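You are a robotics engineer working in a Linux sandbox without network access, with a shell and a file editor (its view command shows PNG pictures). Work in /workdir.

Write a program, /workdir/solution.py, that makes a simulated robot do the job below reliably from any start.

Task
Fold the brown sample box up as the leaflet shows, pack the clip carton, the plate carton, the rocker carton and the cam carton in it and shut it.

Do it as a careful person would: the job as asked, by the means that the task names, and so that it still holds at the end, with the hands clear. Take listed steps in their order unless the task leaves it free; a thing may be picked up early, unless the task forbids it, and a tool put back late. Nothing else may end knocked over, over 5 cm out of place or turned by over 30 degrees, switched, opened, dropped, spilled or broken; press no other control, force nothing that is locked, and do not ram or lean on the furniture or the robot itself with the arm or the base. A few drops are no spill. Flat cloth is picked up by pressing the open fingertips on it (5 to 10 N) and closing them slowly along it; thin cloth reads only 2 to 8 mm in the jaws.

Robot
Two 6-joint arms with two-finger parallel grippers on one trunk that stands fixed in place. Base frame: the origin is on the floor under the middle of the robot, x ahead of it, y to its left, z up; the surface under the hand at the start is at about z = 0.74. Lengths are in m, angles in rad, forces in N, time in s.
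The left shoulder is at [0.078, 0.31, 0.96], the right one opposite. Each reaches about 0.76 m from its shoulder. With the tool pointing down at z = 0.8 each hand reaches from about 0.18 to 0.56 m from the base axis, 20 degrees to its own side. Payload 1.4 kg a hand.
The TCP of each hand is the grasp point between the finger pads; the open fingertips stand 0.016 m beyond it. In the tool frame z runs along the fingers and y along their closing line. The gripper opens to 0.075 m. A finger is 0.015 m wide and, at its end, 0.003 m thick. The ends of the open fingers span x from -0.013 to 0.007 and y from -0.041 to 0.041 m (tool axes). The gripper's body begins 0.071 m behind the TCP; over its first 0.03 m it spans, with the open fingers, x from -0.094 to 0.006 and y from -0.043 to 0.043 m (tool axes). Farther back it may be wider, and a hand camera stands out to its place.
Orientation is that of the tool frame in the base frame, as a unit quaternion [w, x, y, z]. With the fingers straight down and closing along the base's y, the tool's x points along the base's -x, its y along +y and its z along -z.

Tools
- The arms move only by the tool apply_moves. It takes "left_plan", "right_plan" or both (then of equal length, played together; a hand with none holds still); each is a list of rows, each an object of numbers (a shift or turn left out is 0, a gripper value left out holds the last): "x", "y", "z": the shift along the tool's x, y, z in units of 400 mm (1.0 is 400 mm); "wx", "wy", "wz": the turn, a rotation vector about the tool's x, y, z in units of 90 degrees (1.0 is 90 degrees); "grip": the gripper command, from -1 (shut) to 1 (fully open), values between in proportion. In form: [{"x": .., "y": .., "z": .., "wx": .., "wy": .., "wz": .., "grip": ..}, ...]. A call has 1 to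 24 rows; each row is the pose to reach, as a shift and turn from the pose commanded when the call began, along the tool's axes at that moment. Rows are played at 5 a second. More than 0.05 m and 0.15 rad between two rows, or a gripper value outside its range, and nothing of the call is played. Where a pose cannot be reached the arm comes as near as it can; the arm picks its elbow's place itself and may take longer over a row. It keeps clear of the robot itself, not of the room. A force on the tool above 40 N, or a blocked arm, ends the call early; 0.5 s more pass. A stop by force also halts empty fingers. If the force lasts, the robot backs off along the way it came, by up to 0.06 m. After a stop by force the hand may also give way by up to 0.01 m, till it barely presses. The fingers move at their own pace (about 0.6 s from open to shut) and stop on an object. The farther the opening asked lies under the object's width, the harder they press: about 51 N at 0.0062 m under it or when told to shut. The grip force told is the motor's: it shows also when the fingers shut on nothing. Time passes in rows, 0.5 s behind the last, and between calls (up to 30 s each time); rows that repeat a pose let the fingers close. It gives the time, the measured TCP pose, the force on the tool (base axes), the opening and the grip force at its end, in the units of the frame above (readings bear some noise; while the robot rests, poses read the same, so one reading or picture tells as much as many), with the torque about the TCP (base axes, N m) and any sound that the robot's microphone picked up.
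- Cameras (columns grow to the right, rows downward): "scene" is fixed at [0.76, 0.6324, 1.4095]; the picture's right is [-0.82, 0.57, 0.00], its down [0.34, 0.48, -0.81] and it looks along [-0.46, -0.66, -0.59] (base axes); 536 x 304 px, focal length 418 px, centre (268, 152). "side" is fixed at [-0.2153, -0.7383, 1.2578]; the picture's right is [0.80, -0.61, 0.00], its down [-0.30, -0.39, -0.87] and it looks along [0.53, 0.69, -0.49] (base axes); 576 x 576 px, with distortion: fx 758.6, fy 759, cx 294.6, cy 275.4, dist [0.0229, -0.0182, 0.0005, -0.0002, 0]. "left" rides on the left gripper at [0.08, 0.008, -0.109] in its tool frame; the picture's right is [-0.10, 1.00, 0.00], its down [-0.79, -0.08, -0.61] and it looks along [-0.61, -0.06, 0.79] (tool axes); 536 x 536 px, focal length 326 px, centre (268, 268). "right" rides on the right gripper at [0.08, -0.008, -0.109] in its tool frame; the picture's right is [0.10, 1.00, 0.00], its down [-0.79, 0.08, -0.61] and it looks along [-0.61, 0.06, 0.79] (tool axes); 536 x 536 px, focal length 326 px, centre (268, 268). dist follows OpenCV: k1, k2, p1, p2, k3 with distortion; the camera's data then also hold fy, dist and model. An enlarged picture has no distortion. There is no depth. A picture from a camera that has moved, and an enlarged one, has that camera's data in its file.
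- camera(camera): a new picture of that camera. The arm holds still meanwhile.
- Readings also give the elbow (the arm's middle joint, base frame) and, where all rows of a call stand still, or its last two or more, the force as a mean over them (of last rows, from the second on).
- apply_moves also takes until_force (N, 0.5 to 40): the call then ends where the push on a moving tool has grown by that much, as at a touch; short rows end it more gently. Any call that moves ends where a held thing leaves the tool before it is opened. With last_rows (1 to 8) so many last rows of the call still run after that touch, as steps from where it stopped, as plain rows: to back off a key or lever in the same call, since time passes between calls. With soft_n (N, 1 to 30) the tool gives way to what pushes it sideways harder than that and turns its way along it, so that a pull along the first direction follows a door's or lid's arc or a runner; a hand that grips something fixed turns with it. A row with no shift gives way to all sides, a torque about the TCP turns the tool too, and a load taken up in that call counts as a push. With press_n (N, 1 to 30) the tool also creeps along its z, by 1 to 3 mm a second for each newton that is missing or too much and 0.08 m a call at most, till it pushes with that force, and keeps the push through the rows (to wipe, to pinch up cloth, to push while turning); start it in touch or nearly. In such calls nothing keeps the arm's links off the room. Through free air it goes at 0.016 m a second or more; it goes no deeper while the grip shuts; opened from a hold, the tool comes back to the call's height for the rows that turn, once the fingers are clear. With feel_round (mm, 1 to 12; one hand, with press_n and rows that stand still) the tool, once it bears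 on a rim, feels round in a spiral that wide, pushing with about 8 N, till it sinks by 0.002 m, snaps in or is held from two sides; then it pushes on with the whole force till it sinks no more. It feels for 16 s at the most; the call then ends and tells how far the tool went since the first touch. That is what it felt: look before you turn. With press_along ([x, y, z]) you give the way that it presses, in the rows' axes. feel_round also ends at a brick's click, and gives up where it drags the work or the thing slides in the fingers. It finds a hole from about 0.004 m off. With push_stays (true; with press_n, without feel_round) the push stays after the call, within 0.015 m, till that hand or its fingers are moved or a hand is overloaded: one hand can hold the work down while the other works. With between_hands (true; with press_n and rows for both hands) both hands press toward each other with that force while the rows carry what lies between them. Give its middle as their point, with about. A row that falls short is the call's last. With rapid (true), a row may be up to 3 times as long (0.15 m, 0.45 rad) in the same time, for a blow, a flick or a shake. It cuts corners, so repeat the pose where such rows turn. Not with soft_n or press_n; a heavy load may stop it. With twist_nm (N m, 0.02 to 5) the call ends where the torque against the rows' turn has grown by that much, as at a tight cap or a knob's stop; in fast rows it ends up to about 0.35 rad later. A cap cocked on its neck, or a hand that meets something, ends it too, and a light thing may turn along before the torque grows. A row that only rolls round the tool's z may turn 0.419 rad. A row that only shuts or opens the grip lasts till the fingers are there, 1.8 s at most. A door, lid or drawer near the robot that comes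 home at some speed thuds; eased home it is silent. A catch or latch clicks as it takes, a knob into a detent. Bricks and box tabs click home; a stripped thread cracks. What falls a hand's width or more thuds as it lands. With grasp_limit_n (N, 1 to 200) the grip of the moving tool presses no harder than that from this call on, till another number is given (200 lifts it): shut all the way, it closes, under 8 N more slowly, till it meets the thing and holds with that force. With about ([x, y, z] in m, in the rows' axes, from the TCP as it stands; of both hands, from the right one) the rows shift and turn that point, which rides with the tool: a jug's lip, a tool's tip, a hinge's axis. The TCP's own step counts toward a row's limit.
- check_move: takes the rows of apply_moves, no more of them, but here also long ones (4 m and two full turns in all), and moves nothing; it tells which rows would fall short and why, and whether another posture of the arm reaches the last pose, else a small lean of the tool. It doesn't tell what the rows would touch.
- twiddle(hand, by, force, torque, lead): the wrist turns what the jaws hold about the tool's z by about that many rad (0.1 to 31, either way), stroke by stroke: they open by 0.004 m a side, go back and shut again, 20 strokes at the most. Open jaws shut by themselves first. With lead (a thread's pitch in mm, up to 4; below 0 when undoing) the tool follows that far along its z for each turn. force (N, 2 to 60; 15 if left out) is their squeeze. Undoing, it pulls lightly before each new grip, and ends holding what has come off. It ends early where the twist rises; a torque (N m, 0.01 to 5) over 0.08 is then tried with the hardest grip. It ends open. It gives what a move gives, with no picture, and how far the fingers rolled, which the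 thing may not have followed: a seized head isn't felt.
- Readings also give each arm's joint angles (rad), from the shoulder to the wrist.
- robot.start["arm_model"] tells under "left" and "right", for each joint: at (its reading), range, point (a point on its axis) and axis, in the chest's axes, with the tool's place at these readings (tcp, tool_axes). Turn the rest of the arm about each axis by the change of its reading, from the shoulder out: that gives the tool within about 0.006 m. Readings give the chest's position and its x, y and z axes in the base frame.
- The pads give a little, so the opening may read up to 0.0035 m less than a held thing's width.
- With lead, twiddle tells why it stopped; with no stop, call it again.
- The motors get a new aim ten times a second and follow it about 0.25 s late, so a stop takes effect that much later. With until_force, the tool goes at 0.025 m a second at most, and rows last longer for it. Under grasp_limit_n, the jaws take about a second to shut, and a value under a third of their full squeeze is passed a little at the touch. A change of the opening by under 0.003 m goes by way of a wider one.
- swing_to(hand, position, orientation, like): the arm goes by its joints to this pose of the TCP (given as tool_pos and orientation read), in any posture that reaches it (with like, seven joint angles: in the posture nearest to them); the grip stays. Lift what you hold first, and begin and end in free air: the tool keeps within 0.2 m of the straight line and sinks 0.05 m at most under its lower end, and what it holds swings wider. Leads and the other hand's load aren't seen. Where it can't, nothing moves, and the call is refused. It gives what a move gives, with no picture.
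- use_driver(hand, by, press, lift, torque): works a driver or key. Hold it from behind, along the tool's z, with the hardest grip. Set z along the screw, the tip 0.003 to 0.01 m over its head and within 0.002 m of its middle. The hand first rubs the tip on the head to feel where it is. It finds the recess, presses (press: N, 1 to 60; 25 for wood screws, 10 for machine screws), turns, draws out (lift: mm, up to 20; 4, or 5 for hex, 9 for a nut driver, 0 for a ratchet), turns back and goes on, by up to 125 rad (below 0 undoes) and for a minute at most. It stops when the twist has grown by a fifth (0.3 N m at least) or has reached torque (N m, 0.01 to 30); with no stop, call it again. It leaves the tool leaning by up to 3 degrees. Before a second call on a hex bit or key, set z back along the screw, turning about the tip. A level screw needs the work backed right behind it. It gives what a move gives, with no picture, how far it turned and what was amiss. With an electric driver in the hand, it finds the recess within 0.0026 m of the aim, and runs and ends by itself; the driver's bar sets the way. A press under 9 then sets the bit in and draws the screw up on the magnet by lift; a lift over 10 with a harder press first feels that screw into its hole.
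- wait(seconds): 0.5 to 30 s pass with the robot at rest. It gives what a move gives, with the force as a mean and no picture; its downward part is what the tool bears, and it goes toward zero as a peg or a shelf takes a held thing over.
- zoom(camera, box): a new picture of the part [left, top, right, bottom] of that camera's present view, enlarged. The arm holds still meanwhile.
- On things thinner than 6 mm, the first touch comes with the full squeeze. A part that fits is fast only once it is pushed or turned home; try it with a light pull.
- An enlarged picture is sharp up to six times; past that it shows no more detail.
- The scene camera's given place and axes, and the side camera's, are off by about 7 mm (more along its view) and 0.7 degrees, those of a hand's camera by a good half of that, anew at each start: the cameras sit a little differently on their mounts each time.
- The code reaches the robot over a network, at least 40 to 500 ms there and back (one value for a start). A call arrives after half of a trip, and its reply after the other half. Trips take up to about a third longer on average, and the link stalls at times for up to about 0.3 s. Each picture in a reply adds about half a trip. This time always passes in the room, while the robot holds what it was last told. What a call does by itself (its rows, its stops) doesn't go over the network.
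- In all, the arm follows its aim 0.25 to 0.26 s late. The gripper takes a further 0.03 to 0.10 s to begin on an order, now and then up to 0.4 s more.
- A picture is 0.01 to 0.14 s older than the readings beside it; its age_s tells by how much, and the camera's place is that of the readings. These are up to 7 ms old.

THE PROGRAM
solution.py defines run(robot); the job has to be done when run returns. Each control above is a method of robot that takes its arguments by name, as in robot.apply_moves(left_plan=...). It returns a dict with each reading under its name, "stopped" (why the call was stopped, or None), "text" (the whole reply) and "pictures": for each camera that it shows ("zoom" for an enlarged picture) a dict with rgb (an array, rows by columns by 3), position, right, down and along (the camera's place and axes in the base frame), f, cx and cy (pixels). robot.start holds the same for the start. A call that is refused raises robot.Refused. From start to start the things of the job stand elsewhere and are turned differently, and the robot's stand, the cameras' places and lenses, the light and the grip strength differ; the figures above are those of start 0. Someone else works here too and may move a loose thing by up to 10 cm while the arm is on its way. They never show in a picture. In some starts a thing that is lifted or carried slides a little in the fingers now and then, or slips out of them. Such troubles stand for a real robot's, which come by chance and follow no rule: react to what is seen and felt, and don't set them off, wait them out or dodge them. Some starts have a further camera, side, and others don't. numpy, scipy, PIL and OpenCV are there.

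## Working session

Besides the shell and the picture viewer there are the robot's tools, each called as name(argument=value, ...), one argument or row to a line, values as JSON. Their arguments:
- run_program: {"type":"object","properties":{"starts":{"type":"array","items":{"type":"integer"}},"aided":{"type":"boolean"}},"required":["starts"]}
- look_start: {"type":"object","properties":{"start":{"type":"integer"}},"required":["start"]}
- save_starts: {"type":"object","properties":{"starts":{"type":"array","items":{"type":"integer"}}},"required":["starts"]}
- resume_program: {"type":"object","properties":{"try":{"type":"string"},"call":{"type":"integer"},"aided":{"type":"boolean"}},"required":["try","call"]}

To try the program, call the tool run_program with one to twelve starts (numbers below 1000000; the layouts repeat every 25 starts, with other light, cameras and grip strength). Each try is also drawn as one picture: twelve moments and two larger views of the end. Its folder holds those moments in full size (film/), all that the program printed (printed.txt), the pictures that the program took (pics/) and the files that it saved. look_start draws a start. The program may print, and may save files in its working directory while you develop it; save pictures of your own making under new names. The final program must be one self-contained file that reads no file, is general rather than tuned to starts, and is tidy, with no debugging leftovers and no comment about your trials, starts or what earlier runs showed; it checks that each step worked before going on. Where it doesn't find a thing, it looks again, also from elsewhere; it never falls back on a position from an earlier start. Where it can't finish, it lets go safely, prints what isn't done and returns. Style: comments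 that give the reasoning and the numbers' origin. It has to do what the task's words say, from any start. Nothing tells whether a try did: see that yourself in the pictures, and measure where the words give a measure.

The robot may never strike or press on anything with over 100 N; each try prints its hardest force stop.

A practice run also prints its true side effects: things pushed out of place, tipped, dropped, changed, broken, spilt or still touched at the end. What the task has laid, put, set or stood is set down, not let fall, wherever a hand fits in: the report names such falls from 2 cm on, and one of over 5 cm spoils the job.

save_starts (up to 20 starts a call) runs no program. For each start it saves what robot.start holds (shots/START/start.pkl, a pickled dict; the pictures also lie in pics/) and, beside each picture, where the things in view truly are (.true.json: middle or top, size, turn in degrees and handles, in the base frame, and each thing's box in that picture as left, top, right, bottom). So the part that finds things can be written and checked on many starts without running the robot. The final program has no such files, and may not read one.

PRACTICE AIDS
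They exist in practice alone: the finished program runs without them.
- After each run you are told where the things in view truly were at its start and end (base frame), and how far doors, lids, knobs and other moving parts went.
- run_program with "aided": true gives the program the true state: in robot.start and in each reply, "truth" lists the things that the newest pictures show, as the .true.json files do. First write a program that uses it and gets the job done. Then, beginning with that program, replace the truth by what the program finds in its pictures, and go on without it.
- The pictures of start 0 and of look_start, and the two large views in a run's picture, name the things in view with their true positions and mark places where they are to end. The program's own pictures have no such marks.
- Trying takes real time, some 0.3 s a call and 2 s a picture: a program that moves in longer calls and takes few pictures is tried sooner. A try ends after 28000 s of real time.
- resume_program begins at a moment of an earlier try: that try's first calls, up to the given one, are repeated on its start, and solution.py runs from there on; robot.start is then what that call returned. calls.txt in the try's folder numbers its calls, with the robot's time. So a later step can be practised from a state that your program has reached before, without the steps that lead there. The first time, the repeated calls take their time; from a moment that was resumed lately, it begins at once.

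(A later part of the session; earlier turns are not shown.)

```bash
cd /workdir && ls && ls src exp old runs && wc -l src/*.py exp/*.py && cat mk.sh last.sh && cat src/00_head.py src/10_kin.py src/20_box.py
```

```text
__pycache__
cal11.pkl
exp
last.sh
mk.sh
mock.py
mont.py
old
pics
runs
shots
solution.py
src
start0
t0.py
t1.py
t2.py
t3.py
t4.py
t5.py
t6.py
t7.py
t8.py
t9.py
v
exp:
aid11.py
arm0.py
cal11.py
dev.py
e1.py
e10.py
e2.py
e3.py
e4.py
e5.py
e6.py
e7.py
e8.py
e9.py
fit0.py
lib1.py
p1.py

old:
00_head.py
10_kin.py

runs:
003_start11
004_start17
005_start11
006_start11
007_start17
008_start11
009_start11
010_start11
011_start11
012_start11
013_start11
014_start11
015_start11
016_start11
017_start11
018_start11
019_start11
020_start11
021_start11
022_start11
023_start11
024_start11
025_start11

src:
00_head.py
10_kin.py
20_box.py
30_rig.py
40_plan.py
50_steps.py
70_job.py
  104 src/00_head.py
  108 src/10_kin.py
   67 src/20_box.py
  131 src/30_rig.py
  142 src/40_plan.py
  192 src/50_steps.py
   59 src/70_job.py
   21 exp/aid11.py
   77 exp/arm0.py
   50 exp/cal11.py
   46 exp/dev.py
   22 exp/e1.py
   10 exp/e10.py
   10 exp/e2.py
   17 exp/e3.py
   15 exp/e4.py
   18 exp/e5.py
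   19 exp/e6.py
   33 exp/e7.py
   12 exp/e8.py
    7 exp/e9.py
   35 exp/fit0.py
   72 exp/lib1.py
   23 exp/p1.py
 1290 total
#!/bin/bash
cat "$@" > /workdir/solution.py && python3 -m py_compile /workdir/solution.py
#!/bin/bash
ls -d /workdir/runs/* | sort -t/ -k4 -n | tail -${1:-1}
import itertools
import math
from collections import namedtuple

import cv2
import numpy as np
from scipy import ndimage, optimize
from scipy.spatial.distance import cdist
from scipy.spatial.transform import Rotation

MM = 1e-3
DEG = math.pi / 180
X, Y, Z = np.eye(3)
SIDES = ("right", "left")
OTHER = {"left": "right", "right": "left"}
TABLE = 0.74


class Setback(Exception):
    """A step did not go as planned; it may be tried again after a new look."""


# ---------------------------------------------------------------- poses (4 x 4 matrices)

def sin(degrees):
    return math.sin(degrees * DEG)


def cos(degrees):
    return math.cos(degrees * DEG)


def unit(v):
    v = np.asarray(v, float)
    return v / np.maximum(np.linalg.norm(v, axis=-1, keepdims=True), 1e-12)


def heading(degrees):
    return np.array([cos(degrees), sin(degrees), 0.0])


def bearing(v):
    return math.atan2(v[1], v[0]) / DEG


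def rot(vector):
    """Rotation matrix of a rotation vector."""
    return cv2.Rodrigues(np.asarray(vector, float))[0]


def rotvec(R):
    return Rotation.from_matrix(R).as_rotvec()


def pose(R=np.eye(3), p=(0, 0, 0)):
    T = np.zeros(np.shape(R)[:-2] + (4, 4))
    T[..., :3, :3], T[..., :3, 3], T[..., 3, 3] = R, p, 1
    return T


def nudge(v):
    """The pose of six numbers: a rotation vector and a shift."""
    return pose(rot(v[:3]), v[3:])


def on_table(x, y, yaw):
    return pose(rot(Z * yaw * DEG), (x, y, TABLE))


def turned(point, vector):
    """A turn about an axis through a point."""
    R = rot(vector)
    return pose(R, point - R @ point)


def inv(T):
    return np.linalg.inv(T)


def apply(T, points):
    return np.asarray(points, float) @ T[:3, :3].T + T[:3, 3]


def blend(A, B, t):
    """The pose a fraction t of the way from A to B."""
    turn = rotvec(A[:3, :3].T @ B[:3, :3])
    return pose(A[:3, :3] @ rot(t * turn), A[:3, 3] + t * (B[:3, 3] - A[:3, 3]))


def apart(A, B):
    """Distance and angle between two poses."""
    c = (np.trace(A[:3, :3].T @ B[:3, :3]) - 1) / 2
    return np.linalg.norm(A[:3, 3] - B[:3, 3]), math.acos(min(1.0, max(-1.0, c)))


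def wrap(degrees, period=360):
    return (degrees + period / 2) % period - period / 2


def block_distance(points, low, high):
    """How far points lie outside an axis-parallel block."""
    return np.linalg.norm(np.maximum(np.maximum(low - points, points - high), 0), axis=-1)


# ---------------------------------------------------------------- the arms' geometry

# Link sizes, worked out from robot.start["arm_model"]; both arms are built alike.
SHOULDER_OUT, UPPER_ARM, WRIST_LINK = 0.02, 0.264, 0.074
FOREARM, FOREARM_KINK = math.hypot(0.245, 0.06), math.atan2(0.06, 0.245)
WRIST_TO_TCP = np.array([0.044, 0.0, 0.1663])
ARM_BASE = {"left": np.array([0.06, 0.3, 0.96]), "right": np.array([0.06, -0.3, 0.96])}
JOINT_LOW = np.array([-2.583, -1.536, 0.035, -1.536, -1.536, -2.059])
JOINT_HIGH = np.array([2.583, 2.059, 3.054, 1.536, 1.536, 2.059])
STIFFNESS = np.array([80.0, 80.0, 80.0, 10.0, 10.0, 10.0])  # N m per rad that a joint is pushed off its aim
FULL_GAP, TIP = 75.0, 16.0  # mm: the widest opening, and the fingertips beyond the TCP

# The hand as balls, in mm of the tool frame. A finger is a triangular plate: its edge on the camera's
# side (+x) is straight, the other one slopes, and it thickens on the outside. Rows: x, z, radius.
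FINGER_BALLS = np.array([(6, 14, 2), (-7, 14, 2), (5, 0, 3), (-19, 0, 3), (3, -15, 5), (-13, -16, 5), (-30, -17, 5),
                         (0, -31, 8), (-21, -33, 8), (-43, -36, 8), (-4, -56, 15), (-30, -56, 15), (-56, -58, 14),
                         (-82, -66, 13)]) * MM
# Rows: x, y, z, radius. The rail plate, the motor with its plug, the knuckle, the camera and its stalk.
BODY_BALLS = np.array([(-14, 24, -80, 25), (-14, -24, -80, 25), (-74, 24, -80, 25), (-74, -24, -80, 25),
                       (-44, 0, -105, 34), (-44, 0, -138, 34), (-85, 0, -108, 18), (-44, 0, -170, 45),
                       (83, 0, -125, 25), (45, 0, -130, 15), (10, 0, -136, 15)]) * MM
ARM_RADII = np.array([40, 48, 42, 42, 45, 55, 42, 42]) * MM
RADII = np.r_[FINGER_BALLS[:, 2], FINGER_BALLS[:, 2], BODY_BALLS[:, 3], ARM_RADII]
FINGERS, BEHIND_FINGERS = slice(0, 2 * len(FINGER_BALLS)), slice(2 * len(FINGER_BALLS), None)


def dot(a, b):
    return (a * b).sum(-1)


def chain(side, q):
    """Points on the six joints' axes, those axes, and the tool's pose, for any array of joint angles.

    The joints are counted the same way for both arms: yaw, shoulder, elbow, wrist pitch,
    wrist sideways (0 is straight) and roll.
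    """
    yaw, lift, bend, wrist_pitch, sideways, roll = np.moveaxis(q, -1, 0)[..., None]
    out, across = np.cos(yaw) * X + np.sin(yaw) * Y, np.cos(yaw) * Y - np.sin(yaw) * X

    def lean(angle):
        return np.sin(angle) * out + np.cos(angle) * Z

    shoulder = ARM_BASE[side] + SHOULDER_OUT * out
    elbow = shoulder + UPPER_ARM * lean(lift)
    wrist = elbow + FOREARM * lean(lift + bend - FOREARM_KINK)
    pitch = lift + bend + wrist_pitch
    link, x0 = lean(pitch), lean(pitch + math.pi / 2)
    knuckle = wrist + WRIST_LINK * link
    z = np.cos(sideways) * link - np.sin(sideways) * across
    y0 = np.cos(sideways) * across + np.sin(sideways) * link
    R = np.stack([np.cos(roll) * x0 + np.sin(roll) * y0, np.cos(roll) * y0 - np.sin(roll) * x0, z], -1)
    points = np.stack([shoulder - SHOULDER_OUT * out, shoulder, elbow, wrist, knuckle, knuckle], -2)
    axes = np.stack([Z + 0 * z, across, across, across, x0, z], -2)
    return points, axes, pose(R, knuckle + R @ WRIST_TO_TCP)


def joints_for(side, T):
    """Joint angles for tool poses (elbow up)."""
    R = T[..., :3, :3]
    knuckle = T[..., :3, 3] - R @ WRIST_TO_TCP - ARM_BASE[side]
    out = unit(knuckle * (1, 1, 0))
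    across, z = np.cross(Z, out), R[..., 2]
    sideways = np.arcsin(np.clip(-dot(z, across), -1, 1))
    pitch = np.arctan2(dot(z, out), z[..., 2]) % (2 * math.pi)
    x0 = np.cos(pitch)[..., None] * out - np.sin(pitch)[..., None] * Z
    roll = np.arctan2(-dot(R[..., 1], x0), dot(R[..., 0], x0))
    r = dot(knuckle, out) - SHOULDER_OUT - WRIST_LINK * np.sin(pitch)
    h = knuckle[..., 2] - WRIST_LINK * np.cos(pitch)
    bend = np.arccos(np.clip((r * r + h * h - UPPER_ARM ** 2 - FOREARM ** 2) / (2 * UPPER_ARM * FOREARM), -1, 1))
    lift = np.arctan2(r, h) - np.arctan2(FOREARM * np.sin(bend), UPPER_ARM + FOREARM * np.cos(bend))
    bend = bend + FOREARM_KINK
    return np.stack([np.arctan2(out[..., 1], out[..., 0]), lift, bend, pitch - lift - bend, sideways, roll], -1)


def joint_room(q):
    """The least room to a limit in rad. An elbow within 0.2 rad of straight counts as at its limit."""
    return np.minimum(np.minimum(q - JOINT_LOW, JOINT_HIGH - q).min(-1), (q[..., 2] - FOREARM_KINK - 0.2) / 2)


def wind_up(side, q, force, at):
    """How far the soft joints must be aimed past q for the hand to push with a force at a point."""
    points, axes, _ = chain(side, q)
    return dot(np.cross(axes, at[..., None, :] - points), force[..., None, :]) / STIFFNESS


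def weight_torques(side, q):
    """What the arm's own weight loads each joint with (link masses in kg, usual for arms of this size)."""
    points, axes, T = chain(side, q)
    middles = (points[..., 1:5, :] + points[..., 2:6, :]) / 2
    centres = [*np.moveaxis(middles, -2, 0), T[..., :3, :] @ (-0.035, 0, -0.095, 1)]
    return sum(-9.81 * mass * np.cross(axes, centre[..., None, :] - points)[..., 2] * (np.arange(6) < borne_by)
               for mass, centre, borne_by in zip((1.47, 0.98, 0.47, 0.4, 0.7), centres, range(2, 7)))


def balls(side, q, gap):
    """Centres of the balls (see RADII) that stand for an arm; gap is the jaws' opening in mm."""
    points, _, T = chain(side, q)
    x, z, r = FINGER_BALLS.T
    local = np.vstack([np.c_[x, r, z], np.c_[x, -r, z], BODY_BALLS[:, :3]])
    slide = np.r_[np.ones(len(r)), -np.ones(len(r)), np.zeros(len(BODY_BALLS))][:, None] * Y
    local = local + np.asarray(gap)[..., None, None] * MM / 2 * slide
    hand = local @ np.swapaxes(T[..., :3, :3], -1, -2) + T[..., None, :3, 3]
    _, shoulder, elbow, wrist, knuckle, _ = np.moveaxis(points, -2, 0)
    links = [(wrist + knuckle) / 2] + [wrist + t * (elbow - wrist) for t in (0, 0.25, 0.5, 0.75, 1)]
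    links += [elbow + t * (shoulder - elbow) for t in (0.25, 0.5)]
    return np.concatenate([hand, np.stack(links, -2)], -2)


# ---------------------------------------------------------------- the box

# The blank as measured in the hand cameras' pictures, in mm. Its frame lies on the table under the middle
# of the base, with y toward the front wall and x toward the left side. A panel has a parent, the direction
# in which it leads away from its crease, where the crease and its far edge lie in that direction, and an outline.
Panel = namedtuple("Panel", "parent out crease edge outline")
CARD = 3.0
HALF_BASE, WALL = 76.5, 45.0


def make_panels():
    def both_halves(*half):
        return np.array(half + tuple((-x, y) for x, y in half[::-1]))

    panels = {
        "base": Panel(None, Y, 0, 0, both_halves((76.5, -76.5), (76.5, 76.5))),
        "front wall": Panel("base", Y, 76.5, 121.5, both_halves((76.5, 76.5), (78, 82), (78, 121.5))),
        "wall top": Panel("front wall", Y, 121.5, 128.5, both_halves((73.2, 121.5), (73.2, 128.5))),
        "inner wall": Panel("wall top", Y, 128.5, 170.5, both_halves(
            (73.2, 128.5), (70.5, 170.5), (59, 170.5), (57, 173.5), (27, 173.5), (25, 170.5))),
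        "back wall": Panel("base", -Y, 76.5, 121.5, both_halves((76.5, -121.5), (76.5, -76.5))),
        "lid": Panel("back wall", -Y, 121.5, 264.5, both_halves((72.3, -264.5), (72.3, -121.5))),
        "lid flap": Panel("lid", -Y, 264.5, 301, both_halves((55.7, -301), (67.3, -264.5))),
    }
    for name, s in (("left", 1), ("right", -1)):
        def mirrored(*corners):
            return (np.array(corners) * (s, 1))[::s]

        side = name + " side"
        panels[side] = Panel("base", s * X, 76.5, 121.5, mirrored(
            (76.5, -73.5), (121.5, -73.5), (121.5, 73.5), (76.5, 73.5)))
        panels[name + " front ear"] = Panel(side, Y, 73.5, 131.5, mirrored(
            (79.6, 73.5), (119.5, 73.5), (119.5, 110.6), (110, 131.5), (79.6, 131.5)))
        panels[name + " back ear"] = Panel(side, -Y, 73.5, 125, mirrored(
            (79.6, -73.5), (79.6, -125), (110, -125), (119.5, -105.5), (119.5, -73.5)))
        panels[name + " lid wing"] = Panel("lid", s * X, 72.3, 109.3, mirrored(
            (72.3, -257.3), (109.3, -243.3), (109.3, -168.5), (102, -155.5), (94, -142), (87.7, -134.8),
            (80.5, -129.7), (72.3, -128)))
    return panels


PANELS = make_panels()
FLAT = dict.fromkeys(PANELS, 0.0)


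def panel_poses(folds):
    """For each panel, the pose that takes it from the flat blank to where these fold angles put it."""
    poses = {None: np.eye(4)}
    for name, panel in PANELS.items():
        hinge = (panel.out * panel.crease + Z * CARD / 2) * MM
        axis = np.array([panel.out[1], -panel.out[0], 0])
        poses[name] = poses[panel.parent] @ turned(hinge, axis * folds[name] * DEG)
    del poses[None]
    return poses


def box_distance(points, folds):
    """How far points in the box frame lie from the panels that stand up."""
    distance = np.full(points.shape[:-1], 1.0)
    for name, T in panel_poses(folds).items():
        if T[2, 2] < cos(8):
            outline = PANELS[name].outline
            low, high = np.r_[outline.min(0), 0] * MM, np.r_[outline.max(0), CARD] * MM
            distance = np.minimum(distance, block_distance(apply(inv(T), points), low, high))
    return distance
```

```bash
cd /workdir && cat src/30_rig.py src/40_plan.py
```

```text
# ---------------------------------------------------------------- driving the arms

# One pose of a motion: the tool's pose, the opening expected and the one asked for (mm), and the force
# that the hand is to push with (N) at a point of the tool.
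Key = namedtuple("Key", "T gap grip force at")


def key(R, point, place, gap, grip=None, force=(0, 0, 0), at=None):
    """The tool turned by R, with its point (mm, tool frame) at a place (mm)."""
    T = pose(R, (np.asarray(place, float) - R @ point) * MM)
    return Key(T, gap, gap if grip is None else grip, np.asarray(force, float),
               np.asarray(point if at is None else at, float) * MM)


def raised(k, height):
    """A key lifted by so many mm, with no force."""
    return k._replace(T=pose(p=Z * height * MM) @ k.T, force=np.zeros(3))


def facing(camera_side, lean=0.0, toward=None):
    """Tool axes with the fingers down and the camera toward a bearing, the hand leaning toward another."""
    x = heading(camera_side)
    tipped = rot(np.cross(Z, heading(camera_side if toward is None else toward)) * lean * DEG)
    return tipped @ np.array([x, np.cross(-Z, x), -Z]).T


def lowest_corner(R, gap):
    corners = np.array([(x, s * (gap / 2 + 1.5), TIP) for x in (-7, 7) for s in (-1, 1)])
    weights = np.exp(-(corners @ R[2] - (corners @ R[2]).min()))
    return weights @ corners / weights.sum()


class Arm:
    """What is known of one arm: its last command, and how its true pose differs from the one it reads."""

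    def __init__(self, side, reply):
        self.side = side
        self.errors = np.zeros((4, 6))  # joint offsets, sag per N m, the stand's pose, the camera mount's pose
        self.read(reply)
        self.command, self.grip = self.reading, self.gap

    def read(self, reply):
        if self.side + "_tool_pos" in reply:
            w, *xyz = reply[self.side + "_orientation"]
            self.reading = pose(Rotation.from_quat([*xyz, w]).as_matrix(), reply[self.side + "_tool_pos"])
            self.gap = reply[self.side + "_opening"] / MM
            self.squeeze = reply[self.side + "_gripper_force"]
            self.force = np.array(reply[self.side + "_contact_force"])

    def true_pose(self, q, errors=None):
        offset, sag, stand, _ = self.errors if errors is None else errors
        return nudge(stand) @ chain(self.side, q + offset + sag * weight_torques(self.side, q))[2]

    @property
    def pose(self):
        return self.true_pose(joints_for(self.side, self.reading))

    @property
    def balls(self):
        return balls(self.side, joints_for(self.side, self.pose), self.gap)

    def aim(self, frame, keys):
        """The joint angles to command so that the tool truly takes these keys and pushes as they say."""
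        offset, sag, stand, _ = self.errors
        T = inv(nudge(stand)) @ frame @ np.array([k.T for k in keys])
        q = joints_for(self.side, T)
        at = (T[:, :3, :3] @ np.array([k.at for k in keys])[..., None])[..., 0] + T[:, :3, 3]
        push = wind_up(self.side, q, np.array([k.force for k in keys]) @ frame[:3, :3].T, at)
        return q - offset - sag * weight_torques(self.side, q) + push


class Rig:
    """The robot's calls. Rows count from the commanded pose, so that pose is kept track of here."""

    def __init__(self, robot):
        self.robot = robot
        self.arms = {side: Arm(side, robot.start) for side in SIDES}
        self.text = ""

    def call(self, name, **arguments):
        try:
            reply = getattr(self.robot, name)(**arguments)
        except self.robot.Refused as refusal:
            raise Setback(f"{name} was refused: {refusal}") from None
        for arm in self.arms.values():
            arm.read(reply)
        self.text = reply["text"]
        return reply

    def check(self, arm, reply):
        if reply["stopped"] or "out of reach" in reply["text"]:
            arm.command, arm.grip = arm.reading, min(arm.grip, arm.gap)
            raise Setback(reply["stopped"] or f"the {arm.side} hand fell short")

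    def swing(self, side, q):
        """Go through free air by the joints. The pose is absolute, which also rights the tracked command."""
        arm, T = self.arms[side], chain(side, q)[2]
        x, y, z, w = Rotation.from_matrix(T[:3, :3]).as_quat().tolist()
        like = np.insert(q * ((-1, 1, 1, 1, -1, -1) if side == "left" else 1) + (0, 0, 0, 0, math.pi / 2, 0), 2, 0)
        reply = self.call("swing_to", hand=side, position=T[:3, 3].tolist(), orientation=[w, x, y, z],
                          like=like.tolist())
        arm.command = T
        self.check(arm, reply)

    def play(self, side, targets, step, **options):
        """Go through commanded poses with their openings, at most step mm a row."""
        arm, rows = self.arms[side], []
        for (A, a), (B, b) in zip([(arm.command, arm.grip)] + targets, targets):
            distance, angle = apart(A, B)
            n = max(1, math.ceil(max(distance / MM / step, angle / 0.12, abs(b - a) / step / 2)))
            rows += [(blend(A, B, i / n), a + (b - a) * i / n) for i in range(1, n + 1)]
        for first in range(0, len(rows), 24):
            plan = []
            for T, grip in rows[first:first + 24]:
                D = inv(arm.command) @ T
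                numbers = np.r_[D[:3, 3] / 0.4, rotvec(D[:3, :3]) / (90 * DEG), np.clip(2 * grip / FULL_GAP - 1, -1, 1)]
                plan.append(dict(zip(("x", "y", "z", "wx", "wy", "wz", "grip"), numbers.tolist())))
            reply = self.call("apply_moves", **{side + "_plan": plan}, **options)
            arm.command, arm.grip = T, grip
            self.check(arm, reply)

    def go(self, side, frame, keys, step=25, **options):
        poses = chain(side, self.arms[side].aim(frame, keys))[2]
        self.play(side, [(T, k.grip) for T, k in zip(poses, keys)], step, **options)

    def set_grip(self, side, grip):
        arm = self.arms[side]
        if abs(arm.grip - grip) > 3:
            self.play(side, [(arm.command, grip)], 40)


# ---------------------------------------------------------------- planning

BEAM = np.array([[-0.2, -0.45, 0.79], [0.16, 0.45, 0.865]])  # the crossbeam that the arms stand on
ROOM_NEEDED, ROOM_WANTED = 0.006, 0.03
ROOM_PER_RAD = 0.2  # to weigh a joint's room to its limit against a distance

# One way to do a step: a hand, its keys by phase, and how much less it is liked (in m of room).
Way = namedtuple("Way", "side phases dislike")
Plan = namedtuple("Plan", "score room way hold")


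def keys_of(way):
    return [k for keys in way.phases.values() for k in keys]


def outline_of(way):
    """A few keys that stand for the whole motion."""
    return [keys[i] for keys in way.phases.values() for i in sorted({0, len(keys) // 2, len(keys) - 1})]


def between(a, b):
    """The least distance between two arms, for each row of poses of the first against all poses of the second."""
    b = b.reshape(-1, 3)
    d = (cdist(a.reshape(-1, 3), b) - np.tile(RADII, len(b) // len(RADII))).min(1)
    return (d.reshape(a.shape[:-1]) - RADII).reshape(len(a), -1).min(1)


def holds(side, spots, press=22):
    """Ways to pin the blank with the fingertips. Card on this table has a friction of about 0.45,
    so the usual press withstands 10 N sideways. The jaws stay ajar, or they would count as gripping."""
    leans = [(0, 0)] + list(itertools.product((22, 40, 52), range(0, 360, 30)))
    ways = []
    for spot, camera_side, (lean, toward) in itertools.product(spots, range(0, 360, 45), leans):
        R = facing(camera_side, lean, toward)
        down = key(R, lowest_corner(R, 4), (*spot, CARD), 4, force=-press * Z)
        above = down._replace(T=pose(p=(Z - R[:, 2]) * 0.045) @ down.T, force=np.zeros(3))
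        ways.append(Way(side, {"above": [above], "down": [down]}, lean * 1e-4))
    return ways


class Planner:
    """Chooses among ways by the room that they leave to the joints' limits and to all that is in the way."""

    def __init__(self, arms, scene):
        self.arms, self.scene = arms, scene

    def static_room(self, side, centres):
        hand, r = centres[..., :-4, :], RADII[:-4]
        own = np.linalg.norm(hand[..., None, :] - centres[..., None, -2:, :], axis=-1).min(-1) - RADII[-1]
        stand = block_distance(hand, ARM_BASE[side] - 0.1 * Z, ARM_BASE[side] + 0.02 * Z) - 0.065
        room = np.minimum.reduce([own, stand, block_distance(hand, *BEAM), self.scene.leaflet_distance(hand)]) - r
        return np.minimum(room.min(-1), (hand[..., 2] - r - TABLE - 0.02)[..., BEHIND_FINGERS].min(-1))

    def key_room(self, side, frame, keys):
        """The room at each key, and the arm's balls there."""
        gaps = np.array([k.gap for k in keys])
        aims = self.arms[side].aim(frame, keys)
        q = joints_for(side, frame @ np.array([k.T for k in keys]))
        room = ROOM_PER_RAD * np.minimum(joint_room(aims), joint_room(q - self.arms[side].errors[0]))
        centres, fit = np.zeros((len(keys), len(RADII), 3)), room > 0
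        centres[fit] = balls(side, q[fit], gaps[fit])
        # The robot holds back from itself by the commanded pose, so that one needs room too.
        aimed = (block_distance(balls(side, aims[fit], gaps[fit]), *BEAM) - RADII).min(-1) - 0.005
        room[fit] = np.minimum.reduce([room[fit], self.static_room(side, centres[fit]), aimed])
        return room, centres

    def rate(self, ways, frame, box, shapes, touching):
        """(score, room, way, balls) of the ways that fit, best first. Touching fingers may meet the box."""
        rated, part = [], BEHIND_FINGERS if touching else slice(None)
        for side in SIDES:
            own = [way for way in ways if way.side == side]
            if not own:
                continue
            room, centres = self.key_room(side, frame, [k for way in own for k in outline_of(way)])
            room, centres = room.reshape(len(own), -1).min(1), centres.reshape(len(own), -1, len(RADII), 3)
            fit = np.flatnonzero(room > 0)
            for folds in shapes:
                distance = box_distance(apply(inv(box), centres[fit][:, :, part]), folds) - RADII[part]
                room[fit] = np.minimum(room[fit], distance.min((1, 2)))
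            rated += [(min(room[i], ROOM_WANTED) - own[i].dislike, room[i], own[i], centres[i])
                      for i in fit if room[i] > 0]
        return sorted(rated, key=lambda entry: -entry[0])

    def plan(self, step, box):
        """The best way, with a hold for the other hand where the step needs one, if the box lies so."""
        best, rated_holds = Plan(-1.0, -1.0, None, None), {}
        for score, room, way, centres in self.rate(step.ways, box, box, step.shapes[:1], True):
            if score <= best.score:
                break
            if not step.holds:
                return Plan(score, room, way, None)
            other = OTHER[way.side]
            if other not in rated_holds:
                rated_holds[other] = self.rate(step.holds[other], box, box, step.shapes, False)
            if rated_holds[other]:
                distances = between(np.array([entry[3][-1] for entry in rated_holds[other]]), centres) - 0.005
                for (_, hold_room, hold, _), distance in zip(rated_holds[other], distances):
                    least = min(room, hold_room, distance)
                    total = min(least, ROOM_WANTED) - way.dislike - hold.dislike
                    if total > best.score:
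                        best = Plan(total, least, way, hold)
        return best

    def free_room(self, side, q, gap):
        """The room of an arm that is to touch nothing."""
        centres = balls(side, q, gap)
        box = box_distance(apply(inv(self.scene.box), centres), self.scene.folds) - RADII
        above = (centres[..., 2] - RADII).min(-1) - TABLE - 0.03
        return np.minimum.reduce([self.static_room(side, centres), box.min(-1), above,
                                  between(centres, self.arms[OTHER[side]].balls)])

    def rests(self, side):
        """Postures high above the table, from the middle to the arm's own side."""
        s = 1 if side == "left" else -1
        poses = [pose(facing(180 + s * turn, lean), ARM_BASE[side] + reach * heading(s * turn) + height * Z)
                 for turn in (-35, -10, 15, 40, 70) for reach, height, lean in ((0.27, 0.0, 8), (0.36, 0.08, 25))]
        return joints_for(side, np.array(poses))

    def route(self, side, goal):
        """Postures to swing through to a goal: straight if that is clear, else by way of higher ones."""
        arm = self.arms[side]
        start = joints_for(side, arm.reading)

        def higher(q, height):
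            return joints_for(side, pose(p=Z * height) @ chain(side, q)[2])

        def room(route):
            legs = [np.linspace(a, b, 3 + int(np.abs(b - a).max() / 0.15)) for a, b in zip([start] + route, route)]
            return self.free_room(side, np.vstack(legs), arm.gap).min()

        routes = [[goal]]
        for height in (0.05, 0.1, 0.16):
            routes += [[higher((start + goal) / 2, height), goal], [higher(start, height), higher(goal, height), goal]]
        for rest in sorted(self.rests(side), key=lambda q: abs(2 * q[0] - start[0] - goal[0])):
            routes += [[rest, goal], [np.r_[rest[:5], start[5]], np.r_[rest[:5], goal[5]], goal]]
        enough = min(0.015, self.free_room(side, np.array([start, goal]), arm.gap).min() - 0.003)
        for route in routes:
            if all(joint_room(q) > 0.02 for q in route[:-1]) and room(route) >= enough:
                return route
        return None
```

```bash
cd /workdir && cat src/50_steps.py src/70_job.py exp/dev.py exp/aid11.py exp/e10.py mock.py
```

```text
# ---------------------------------------------------------------- the folding steps

def stays(bent):
    """Where a crease comes to rest after it was bent so far: it gives back the first 14 degrees and 40 % of the rest."""
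    return max(0.0, 0.6 * (bent - 14))


def jaw_axes(out, sense, tilt, lean):
    """Tool axes for jaws that close across a crease. out leads from the inner finger to the outer one; tilt
    raises the outer finger; lean turns the hand about the closing line, toward its camera."""
    y, z = sense * (out * cos(tilt) + Z * sin(tilt)), out * sin(tilt) - Z * cos(tilt)
    return np.array([np.cross(y, z), y, z]).T @ rot(-Y * lean * DEG)


class Step:
    """A piece of work on the box: the ways to do it, the holds that may go with it, and the box's shapes meanwhile."""

    def __init__(self, name, folds, result, ways, spots=(), passing=()):
        self.name, self.result, self.ways = name, result, ways
        self.shapes = [folds] + [{**folds, **shape} for shape in passing]
        self.holds = {side: holds(side, spots) for side in SIDES} if spots else None


class Pinch(Step):
    """Bend a panel at the blank's rim with one hand.

    The inner fingertip pins the blank behind the crease while the outer one presses on the panel's edge.
    Tilting the hand about the inner tip then lifts the edge by friction. From a panel that already stands
    high enough, shutting the jaws goes on to fold it over. A flat panel takes three pinches.
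    """

    PRESS = 22  # N; with less the inner tip slides

    def __init__(self, folds, name, wanted):
        panel, angle = PANELS[name], folds[name]
        self.out, self.length, self.angle = panel.out, panel.edge - panel.crease, angle
        self.middle = panel.out * panel.crease + (-205 * Y if "wing" in name else 0)
        self.rise = self.length * sin(angle)
        self.inset = min(31, FULL_GAP - 6 - self.length * cos(angle))
        self.tilt = 30 if angle < 50 else 25
        self.folding = self.span(self.tilt)[0] > 52
        self.bent = min(165, wanted / 0.6 + 14) if self.folding else self.tilt + self.span(self.tilt)[0]
        ways = [self.way(*style) for style in itertools.product(SIDES, (1, -1), (0, 8, 16))]
        super().__init__(name, folds, {name: stays(self.bent)}, ways)

    def span(self, tilt):
        """The angle between panel and closing line, and the opening, while the edge sticks to the finger."""
        steep = math.asin(min(0.9, (self.rise + self.inset * sin(tilt)) / self.length)) / DEG
        steep = max(steep, self.angle)
        return steep, self.length * cos(steep) + self.inset * cos(tilt)

    def way(self, side, sense, lean):
        def at(tilt, gap, press=0, grip=None, pull=0, share=0, height=CARD):
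            tip = np.array([7 if lean else 0, -sense * gap / 2, TIP])
            return key(jaw_axes(self.out, sense, tilt, lean), tip, self.middle - self.inset * self.out + height * Z,
                       gap, grip, -press * Z - pull * self.out, tip + share * sense * gap * Y)

        # At a flat panel the outer tip goes down onto the table, a card's thickness lower, and bears some of the press.
        low, share = (-2.3, 0.12) if self.angle < 10 else (0, 0)
        first, last = self.span(0)[1], self.span(self.tilt)[1]
        phases = {
            "above": [at(low, FULL_GAP, height=70)],
            "near": [at(low, FULL_GAP, height=max(15, self.rise + 10))],
            "press": [at(low, FULL_GAP), at(low, FULL_GAP, 6, share=share), at(low, FULL_GAP, self.PRESS, share=share)],
            "grip": [at(low, gap, self.PRESS, share=share) for gap in np.arange(70, first, -5)]
            + [at(low, first, self.PRESS, first - 10, 3, share)] * 3,
            "lift": [at(tilt, self.span(tilt)[1], self.PRESS, self.span(tilt)[1] - 20, 4)
                     for tilt in np.linspace(low + 5, self.tilt, 6)],
        }
        if self.folding:
            # The outer tip runs down the closing line till it meets the panel's face at the angle wanted.
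            shut = self.inset * (cos(self.tilt) + sin(self.tilt) / math.tan((self.bent - self.tilt) * DEG))
            phases["fold"] = [at(self.tilt, gap, self.PRESS, gap - 3, 5) for gap in np.linspace(last - 2, shut, 10)]
        phases["open"] = [at(self.tilt, FULL_GAP, self.PRESS / 2)]
        phases["leave"] = [at(self.tilt, FULL_GAP, height=15), at(10, FULL_GAP, height=75)]
        return Way(side, phases, lean * 4e-4)

    def run(self, go, arm):
        go("near")
        go("press", 5)
        # A flat edge needs a hard squeeze to stick to the finger; later on that would only shift the blank.
        go("grip", 40, grasp_limit_n=18 if self.angle < 10 else 9)
        go("lift", 40)
        if self.folding:
            go("fold", 40, grasp_limit_n=20)
        go("open", 6)
        go("leave")


class Ear(Step):
    """Turn an ear in while the other hand pins the blank.

    A creased side is so limp that a push on its ear only tips it. So the jaws first shut on the ear askew,
    which breaks its crease and keeps the side upright. Then the outer finger sweeps it far round.
    """

    ASKEW, BENT, HEIGHT = 50, 152, 25

    def __init__(self, folds, name):
        panel = PANELS[name]
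        self.along, self.across, self.length = panel.out, PANELS[panel.parent].out, panel.edge - panel.crease
        self.corner = (HALF_BASE + 1) * self.across + panel.crease * self.along + self.HEIGHT * Z
        self.slant = 36 * cos(folds[panel.parent]) * self.across
        self.angle = min(self.ASKEW, max(0, folds[name]))
        ways = [self.way(*style) for style in itertools.product(SIDES, (1, -1), (0, 15, 30))]
        spots = [(0, -150), (0, -210)] if self.along[1] > 0 else [(0, 150), (-40, 150)]
        super().__init__(name, folds, {name: stays(self.BENT - 12)}, ways, spots)

    def ray(self, angle):
        return self.along * cos(angle) - self.across * sin(angle)

    def way(self, side, sense, lean):
        # sense 1 has the fingers' straight edge toward the crease. At the height of the ear's top
        # their edges lie this far from their tip's corner, toward the crease:
        ray, R = self.ray, facing(bearing(-sense * self.ray(self.ASKEW)), lean)
        edge = 20 * math.tan(lean * DEG) if sense > 0 else 15 + 17 * math.tan((38 - lean) * DEG)
        grasp = self.length - (28 if sense > 0 else 9) + (edge if sense > 0 else 0)

        def at(place, gap, force=(0, 0, 0)):
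            return key(R, (7, 0, TIP), self.corner + place, gap, force=force)

        def sweep(angle):
            radius = np.interp(angle, (self.ASKEW, 90), (grasp - edge, self.length - 22))
            finger = radius * ray(angle) + edge * ray(self.ASKEW) - CARD / 2 * ray(angle + 90)
            return at(finger + 35 * ray(self.ASKEW + 90), 70, 1.5 * ray(angle + 90))

        first = at(grasp * ray(self.angle) + self.slant, 56)
        turning = zip(np.linspace(self.angle, self.ASKEW, 6), np.linspace(1, 0, 6), (42, 30, 22, 14, 6, 0))
        gripping = [at(grasp * ray(angle) + part * self.slant, gap) for angle, part, gap in turning]
        return Way(side, {
            "above": [raised(first, 55)],
            "down": [first],
            "grip": gripping + gripping[-1:],
            "open": [sweep(self.ASKEW)],
            "sweep": [sweep(angle) for angle in (*np.linspace(self.ASKEW + 10, self.BENT, 10), self.BENT)],
            "leave": [sweep(125), sweep(95), raised(sweep(70), 5), raised(sweep(70), 60)],
        }, lean * (3e-4 if sense > 0 else 1e-4))

    def run(self, go, arm):
        go("down", 15)
        go("grip", grasp_limit_n=15)
        go("open", 6)
        go("sweep")
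        go("leave")


class Roll(Step):
    """Raise the front wall, roll the inner wall over the ears and press it home, while the other hand pins the base.

    The shut fingers get under the inner wall's lifted edge and take it up and over. Then the jaws open, the
    inner tip pushing the inner wall down while the outer one comes down behind the front wall, and shut on both.
    """

    def __init__(self, folds):
        ways = [self.way(*style) for style in itertools.product(SIDES, (1, -1), (5, 15, 28), (-35, -22))]
        result = {name: 90 for name in PANELS if "front" in name or "side" in name or name in ("wall top", "inner wall")}
        super().__init__("front wall", folds, result, ways, [(0, -30), (0, -15)])

    @staticmethod
    def way(side, sense, lean, under):
        def at(ahead, height, tilt, gap=3, force=(0, 0), grip=None):
            return key(jaw_axes(Y, sense, tilt, lean), (7, -sense * gap / 2, TIP), (0, HALF_BASE + ahead, height),
                       gap, grip, (0, *force))

        def rising(angle):
            radius = np.interp(angle, (0, 90), (86, 74))
            return at(radius * cos(angle), 2 + radius * sin(angle), np.interp(angle, (30, 90), (under, -12)),
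                      force=(-3 * sin(angle) - cos(angle), 3 * cos(angle)))

        return Way(side, {
            "above": [at(108, 70, under)],
            "down": [at(108, 4, under)],
            "under": [at(87, 4, under)],
            "raise": [rising(angle) for angle in range(10, 91, 10)],
            "over": [at(-15, 70, -8, force=(-5, -2)), at(-28, 62, -4, force=(-4, -4)), at(-35, 55, 0, force=(-3, -5))],
            "open": [at(-35, 55, 0, 56, (-3, -5))],
            "tuck": [at(-35, 38, 0, 50, (0, -5)), at(-28, 25, 0, 34, (0, -3))],
            "shut": [at(-8.5, 18, 0, 10)] + [at(-8.5, 18, 0, 10, grip=0)] * 2,
            "leave": [at(-23, 18, 0, 40), at(-23, 80, 0, 40)],
        }, abs(lean - 15) * 2e-4 + (under + 35) * 3e-4)

    def run(self, go, arm):
        go("down")
        go("under", 8)
        go("raise", 15)
        go("over", 8)
        go("open", 6)
        go("tuck", 5)
        go("shut", 4, grasp_limit_n=40)
        go("leave")


# ---------------------------------------------------------------- the job

class Job:
    def __init__(self, robot):
        self.rig = Rig(robot)
        self.arms = self.rig.arms
        self.scene = Scene()
        self.planner = Planner(self.arms, self.scene)

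    def swing(self, side, goal):
        route = self.planner.route(side, goal)
        if route is None:
            raise Setback(f"no clear way for the {side} arm")
        for q in route:
            self.rig.swing(side, q)

    def make_room(self, side, needed):
        """Take an arm aside if it is near these balls of the other one."""
        if between(self.arms[side].balls[None], needed)[0] < 0.04:
            rests = self.planner.rests(side)
            room = np.minimum(between(balls(side, rests, FULL_GAP), needed) - 0.03,
                              self.planner.free_room(side, rests, FULL_GAP))
            self.swing(side, rests[np.minimum(room, 0.03).argmax()])

    def sweep_of(self, side, frame, keys):
        """The balls of an arm on its way to these keys and at them."""
        arm = self.arms[side]
        q = joints_for(side, np.array([arm.pose] + [frame @ k.T for k in keys]))
        return balls(side, np.vstack([np.linspace(q[0], q[1], 5)[1:], q[2:]]), FULL_GAP)

    def approach(self, side, frame, first):
        if first.grip < self.arms[side].grip:
            self.rig.set_grip(side, first.grip)
        self.swing(side, self.arms[side].aim(frame, [first])[0])
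        self.rig.set_grip(side, first.grip)

    def perform(self, step, plan):
        way, hold, box = plan.way, plan.hold, self.scene.box
        if hold:
            above, down = keys_of(hold)
            self.make_room(way.side, self.sweep_of(hold.side, box, [above, down]))
            self.approach(hold.side, box, above)
            self.rig.go(hold.side, box, [raised(down, 10)])
            self.rig.go(hold.side, box, [raised(down, 0), down._replace(force=down.force / 4), down], 6)
        else:
            self.make_room(OTHER[way.side], self.sweep_of(way.side, box, outline_of(way)))
        self.approach(way.side, box, way.phases["above"][0])

        def go(phase, pace=25, **options):
            self.rig.go(way.side, box, way.phases[phase], pace, **options)
            self.trace(step, way, phase)

        step.run(go, self.arms[way.side])
        self.scene.folds.update(step.result)
        if hold:
            self.make_room(way.side, self.sweep_of(hold.side, box, [above]))
            self.rig.go(hold.side, box, [raised(down, 0), raised(down, 10), above], 15)


import pickle,time
LOG=open('log.txt','w')
np.set_printoptions(precision=3,suppress=True,linewidth=200)
def log(*a):
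    print(' '.join(map(str,a)).replace("'",'').replace('right ','R').replace('left ','L').replace('np.float64',''),file=LOG); LOG.flush()
TRUTH={}; SHOTS=[]; NOW=[0]
_call=Rig.call
def take(r):
    NOW[0]=r.get('time',NOW[0])
    for t in r.get('truth',[]): TRUTH[t['name'].replace('brown sample box','').strip()]=dict(t,t=NOW[0])
def call(self,name,**a):
    r=_call(self,name,**a); take(r)
    for l in r['text'].split('\n'):
        if not l.startswith(('left_','right_','time','chest','taken','left joints','right joints','stops so')) and 'times; it has' not in l: log('  NOTE',l[:200])
    if r.get('pictures'): SHOTS.append(dict(cam=a['camera'],pic=r['pictures'].get(a['camera']) or r['pictures']['zoom'],zoom=name=='zoom',r={k:v for k,v in r.items() if k!='pictures'},read={h:(x.reading,x.gap) for h,x in self.arms.items()},truth=dict(TRUTH),t=NOW[0]))
    return r
Rig.call=call
def angles(): return {k:v['now'] for k,v in TRUTH.items() if 'now' in v and v['t']==NOW[0]}
def true_box():
    b=TRUTH['']; return on_table(*b['centre'][:2],b['yaw']-180)
SEEN={}
def changes():
    d={k:round(v) for k,v in angles().items() if abs(v-SEEN.get(k,0))>1.5}; SEEN.update(d); return d
FIXED={}
def zoom(job,cam,at=(0,0,30),size=0.35):
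    if cam not in FIXED: FIXED[cam]=job.rig.call('camera',camera=cam)['pictures'][cam]
    c=FIXED[cam]; p=apply(job.scene.box,np.array(at)*MM)
    d=np.array([c['right'],c['down'],c['along']])@(p-c['position']); u,v=c['cx']+c['f']*d[0]/d[2],c['cy']+c['f']*d[1]/d[2]
    H,W=c['rgb'].shape[:2]; b=min(H/2,c['f']*size/2/d[2]); a=b*W/H
    u=np.clip(u,a,W-a); v=np.clip(v,b,H-b)
    job.rig.call('zoom',camera=cam,box=[int(u-a),int(v-b),int(u+a),int(v+b)])
FILM={}
def trace(self,step,way,phase):
    arm=self.arms[way.side]; k=way.phases[phase][-1]; Bi=inv(self.scene.box)
    if phase in FILM: zoom(self,*FILM[phase])
    b=TRUTH.get(''); box='' if b is None or b['t']!=NOW[0] else f"box {(apply(Bi,b['centre'])/MM).round()} {wrap(b['yaw']-180-bearing(self.scene.box[:,0])):.0f} {b['tilt']}"
    if phase not in QUIET: log(f'   {phase}: err',((apply(Bi@arm.pose,k.at)-apply(k.T,k.at))/MM).round(),f'gap {arm.gap:.0f}/{k.gap:.0f} sq {arm.squeeze:.0f} F',(Bi[:3,:3]@arm.force).round(),box,changes())
QUIET={'near','press','grip','open','down'}
Job.trace=trace
def describe(w):
    if w is None: return ''
    R=keys_of(w)[1].T[:3,:3]; return f'{w.side} cam {bearing(R[:,0]):.0f} lean {math.acos(-R[2,2]*.99999)/DEG:.0f}>{bearing(-R[:,2]):.0f}'
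_perform=Job.perform
def perform(self,step,plan):
    log(f'{NOW[0]:.0f}s {type(step).__name__} {step.name} room {plan.room/MM:.0f}',describe(plan.way),'|',describe(plan.hold)); return _perform(self,step,plan)
Job.perform=perform
CAL={}
CAL['right']=np.array([[-0.00667, 0.00341, 0.00741, -0.03146, -0.0174, -0.00304], [0.00431, 0.00395, -0.0009, 0.00081, -0.00256, 1e-05], [-0.0, 0.00093, 0.00176, 0.01045, 0.02442, 0.01477], [-0.00533, -0.02322, -0.00143, 0.0182, -0.00344, -0.00181]])
CAL['left']=np.array([[-0.00205, 0.00605, -0.00735, -0.0382, 0.00592, 0.00877], [0.00263, -0.00604, 0.00625, 0.00097, 0.00325, -0.00866], [-0.0, 0.00048, 0.00011, 0.00603, 0.00978, 0.03429], [0.00192, -0.01548, -0.00291, 0.00386, 0.00479, -0.00152]])

class Scene:
    def __init__(s): s.box=on_table(.35,-.13,0); s.folds=dict(FLAT); s.foot=np.array([0.53,0,TABLE]); s.n=X
    def leaflet_distance(s,p): return np.maximum((p-s.foot)@(-s.n*cos(35)+Z*sin(35)),p[...,2]-1.01)
def tlook(job):
    zoom(job,'side',(0,-40,30),0.45); a=angles()
    if len(a)<14: zoom(job,'scene',(0,-40,30),0.4); a.update(angles())
    job.scene.box=true_box(); job.scene.folds.update(a); log('  look',job.scene.box[:2,3],round(bearing(job.scene.box[:,0])),len(a),changes())
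def do(job,step):
    t=time.time(); plan=job.planner.plan(step,job.scene.box)
    if plan.way is None: raise Setback('no plan for '+step.name)
    job.perform(step,plan); tlook(job)
def run(robot):
    take(robot.start); job=Job(robot)
    for h in SIDES: job.arms[h].errors=CAL[h][[0,2,3,1]]
    try: tlook(job); main(job)
    except Setback as e: log('SETBACK',e)
    finally: pickle.dump(SHOTS,open('shots.pkl','wb'))
def main(job):
    f=job.scene.folds
    for n in ('left side','right side'):
        for i in range(4):
            if f[n]<72: do(job,Pinch(dict(f),n,86))
    for n in ('left back ear','right back ear','left front ear','right front ear'): do(job,Ear(dict(f),n))
    do(job,Pinch(dict(f),'inner wall',20))
    QUIET.clear()
    for p in ('under','raise','over','open','tuck','shut','leave'): FILM[p]=('side',(0,76,40),0.25)
    do(job,Roll(dict(f)))
"""dry run without physics: readings follow commands"""
import sys,os,pickle,runpy,time
os.makedirs('/tmp/mock',exist_ok=True); start=int(sys.argv[1]) if len(sys.argv)>1 else 11
S=pickle.load(open(f'/workdir/shots/{start}/start.pkl','rb')); os.chdir('/tmp/mock')
G={}; exec(compile(open('/workdir/solution.py').read(),'solution.py','exec'),G); globals().update({k:v for k,v in G.items() if k in('np','pose','rot','Rotation','math')})
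class R:
    class Refused(Exception): pass
    def __init__(s):
        s.start=S; s.r={k:v for k,v in S.items() if k!='pictures'}; s.r['text']='time'; s.r['stopped']=None
    def T(s,h): w,*x=s.r[h+'_orientation']; return pose(Rotation.from_quat([*x,w]).as_matrix(),s.r[h+'_tool_pos'])
    def set(s,h,T): q=Rotation.from_matrix(T[:3,:3]).as_quat(); s.r[h+'_orientation']=[q[3],*q[:3]]; s.r[h+'_tool_pos']=T[:3,3]
    def apply_moves(s,**a):
        for h in('left','right'):
            if h+'_plan' in a:
                r=a[h+'_plan'][-1]; s.set(h,s.T(h)@pose(rot(np.array([r['wx'],r['wy'],r['wz']])*math.pi/2),np.array([r['x'],r['y'],r['z']])*.4)); s.r[h+'_opening']=(r['grip']+1)*.0375; s.r['time']+=len(a[h+'_plan'])*.2+.7
        return dict(s.r)
    def swing_to(s,hand,position,orientation,like): s.r[hand+'_tool_pos']=position; s.r[hand+'_orientation']=orientation; s.r['time']+=1.4; return dict(s.r)
    def camera(s,camera): return dict(s.r,pictures={camera:S['pictures'][camera]})
    def zoom(s,camera,box): return dict(s.r,pictures={'zoom':S['pictures'][camera]})
    def wait(s,seconds): return dict(s.r)
if 'tlook' in G:
    def tl(job):
        if not hasattr(job,'x'): job.x=1; job.scene.folds.update(eval(sys.argv[2]) if len(sys.argv)>2 else {}); job.scene.box=G['on_table'](*eval(sys.argv[3])) if len(sys.argv)>3 else G['on_table'](.326,-.135,-1)
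    G['tlook']=tl
t=time.time(); G['run'](R()); print('cpu',time.time()-t); os.system("grep -v '^   ' log.txt")
```

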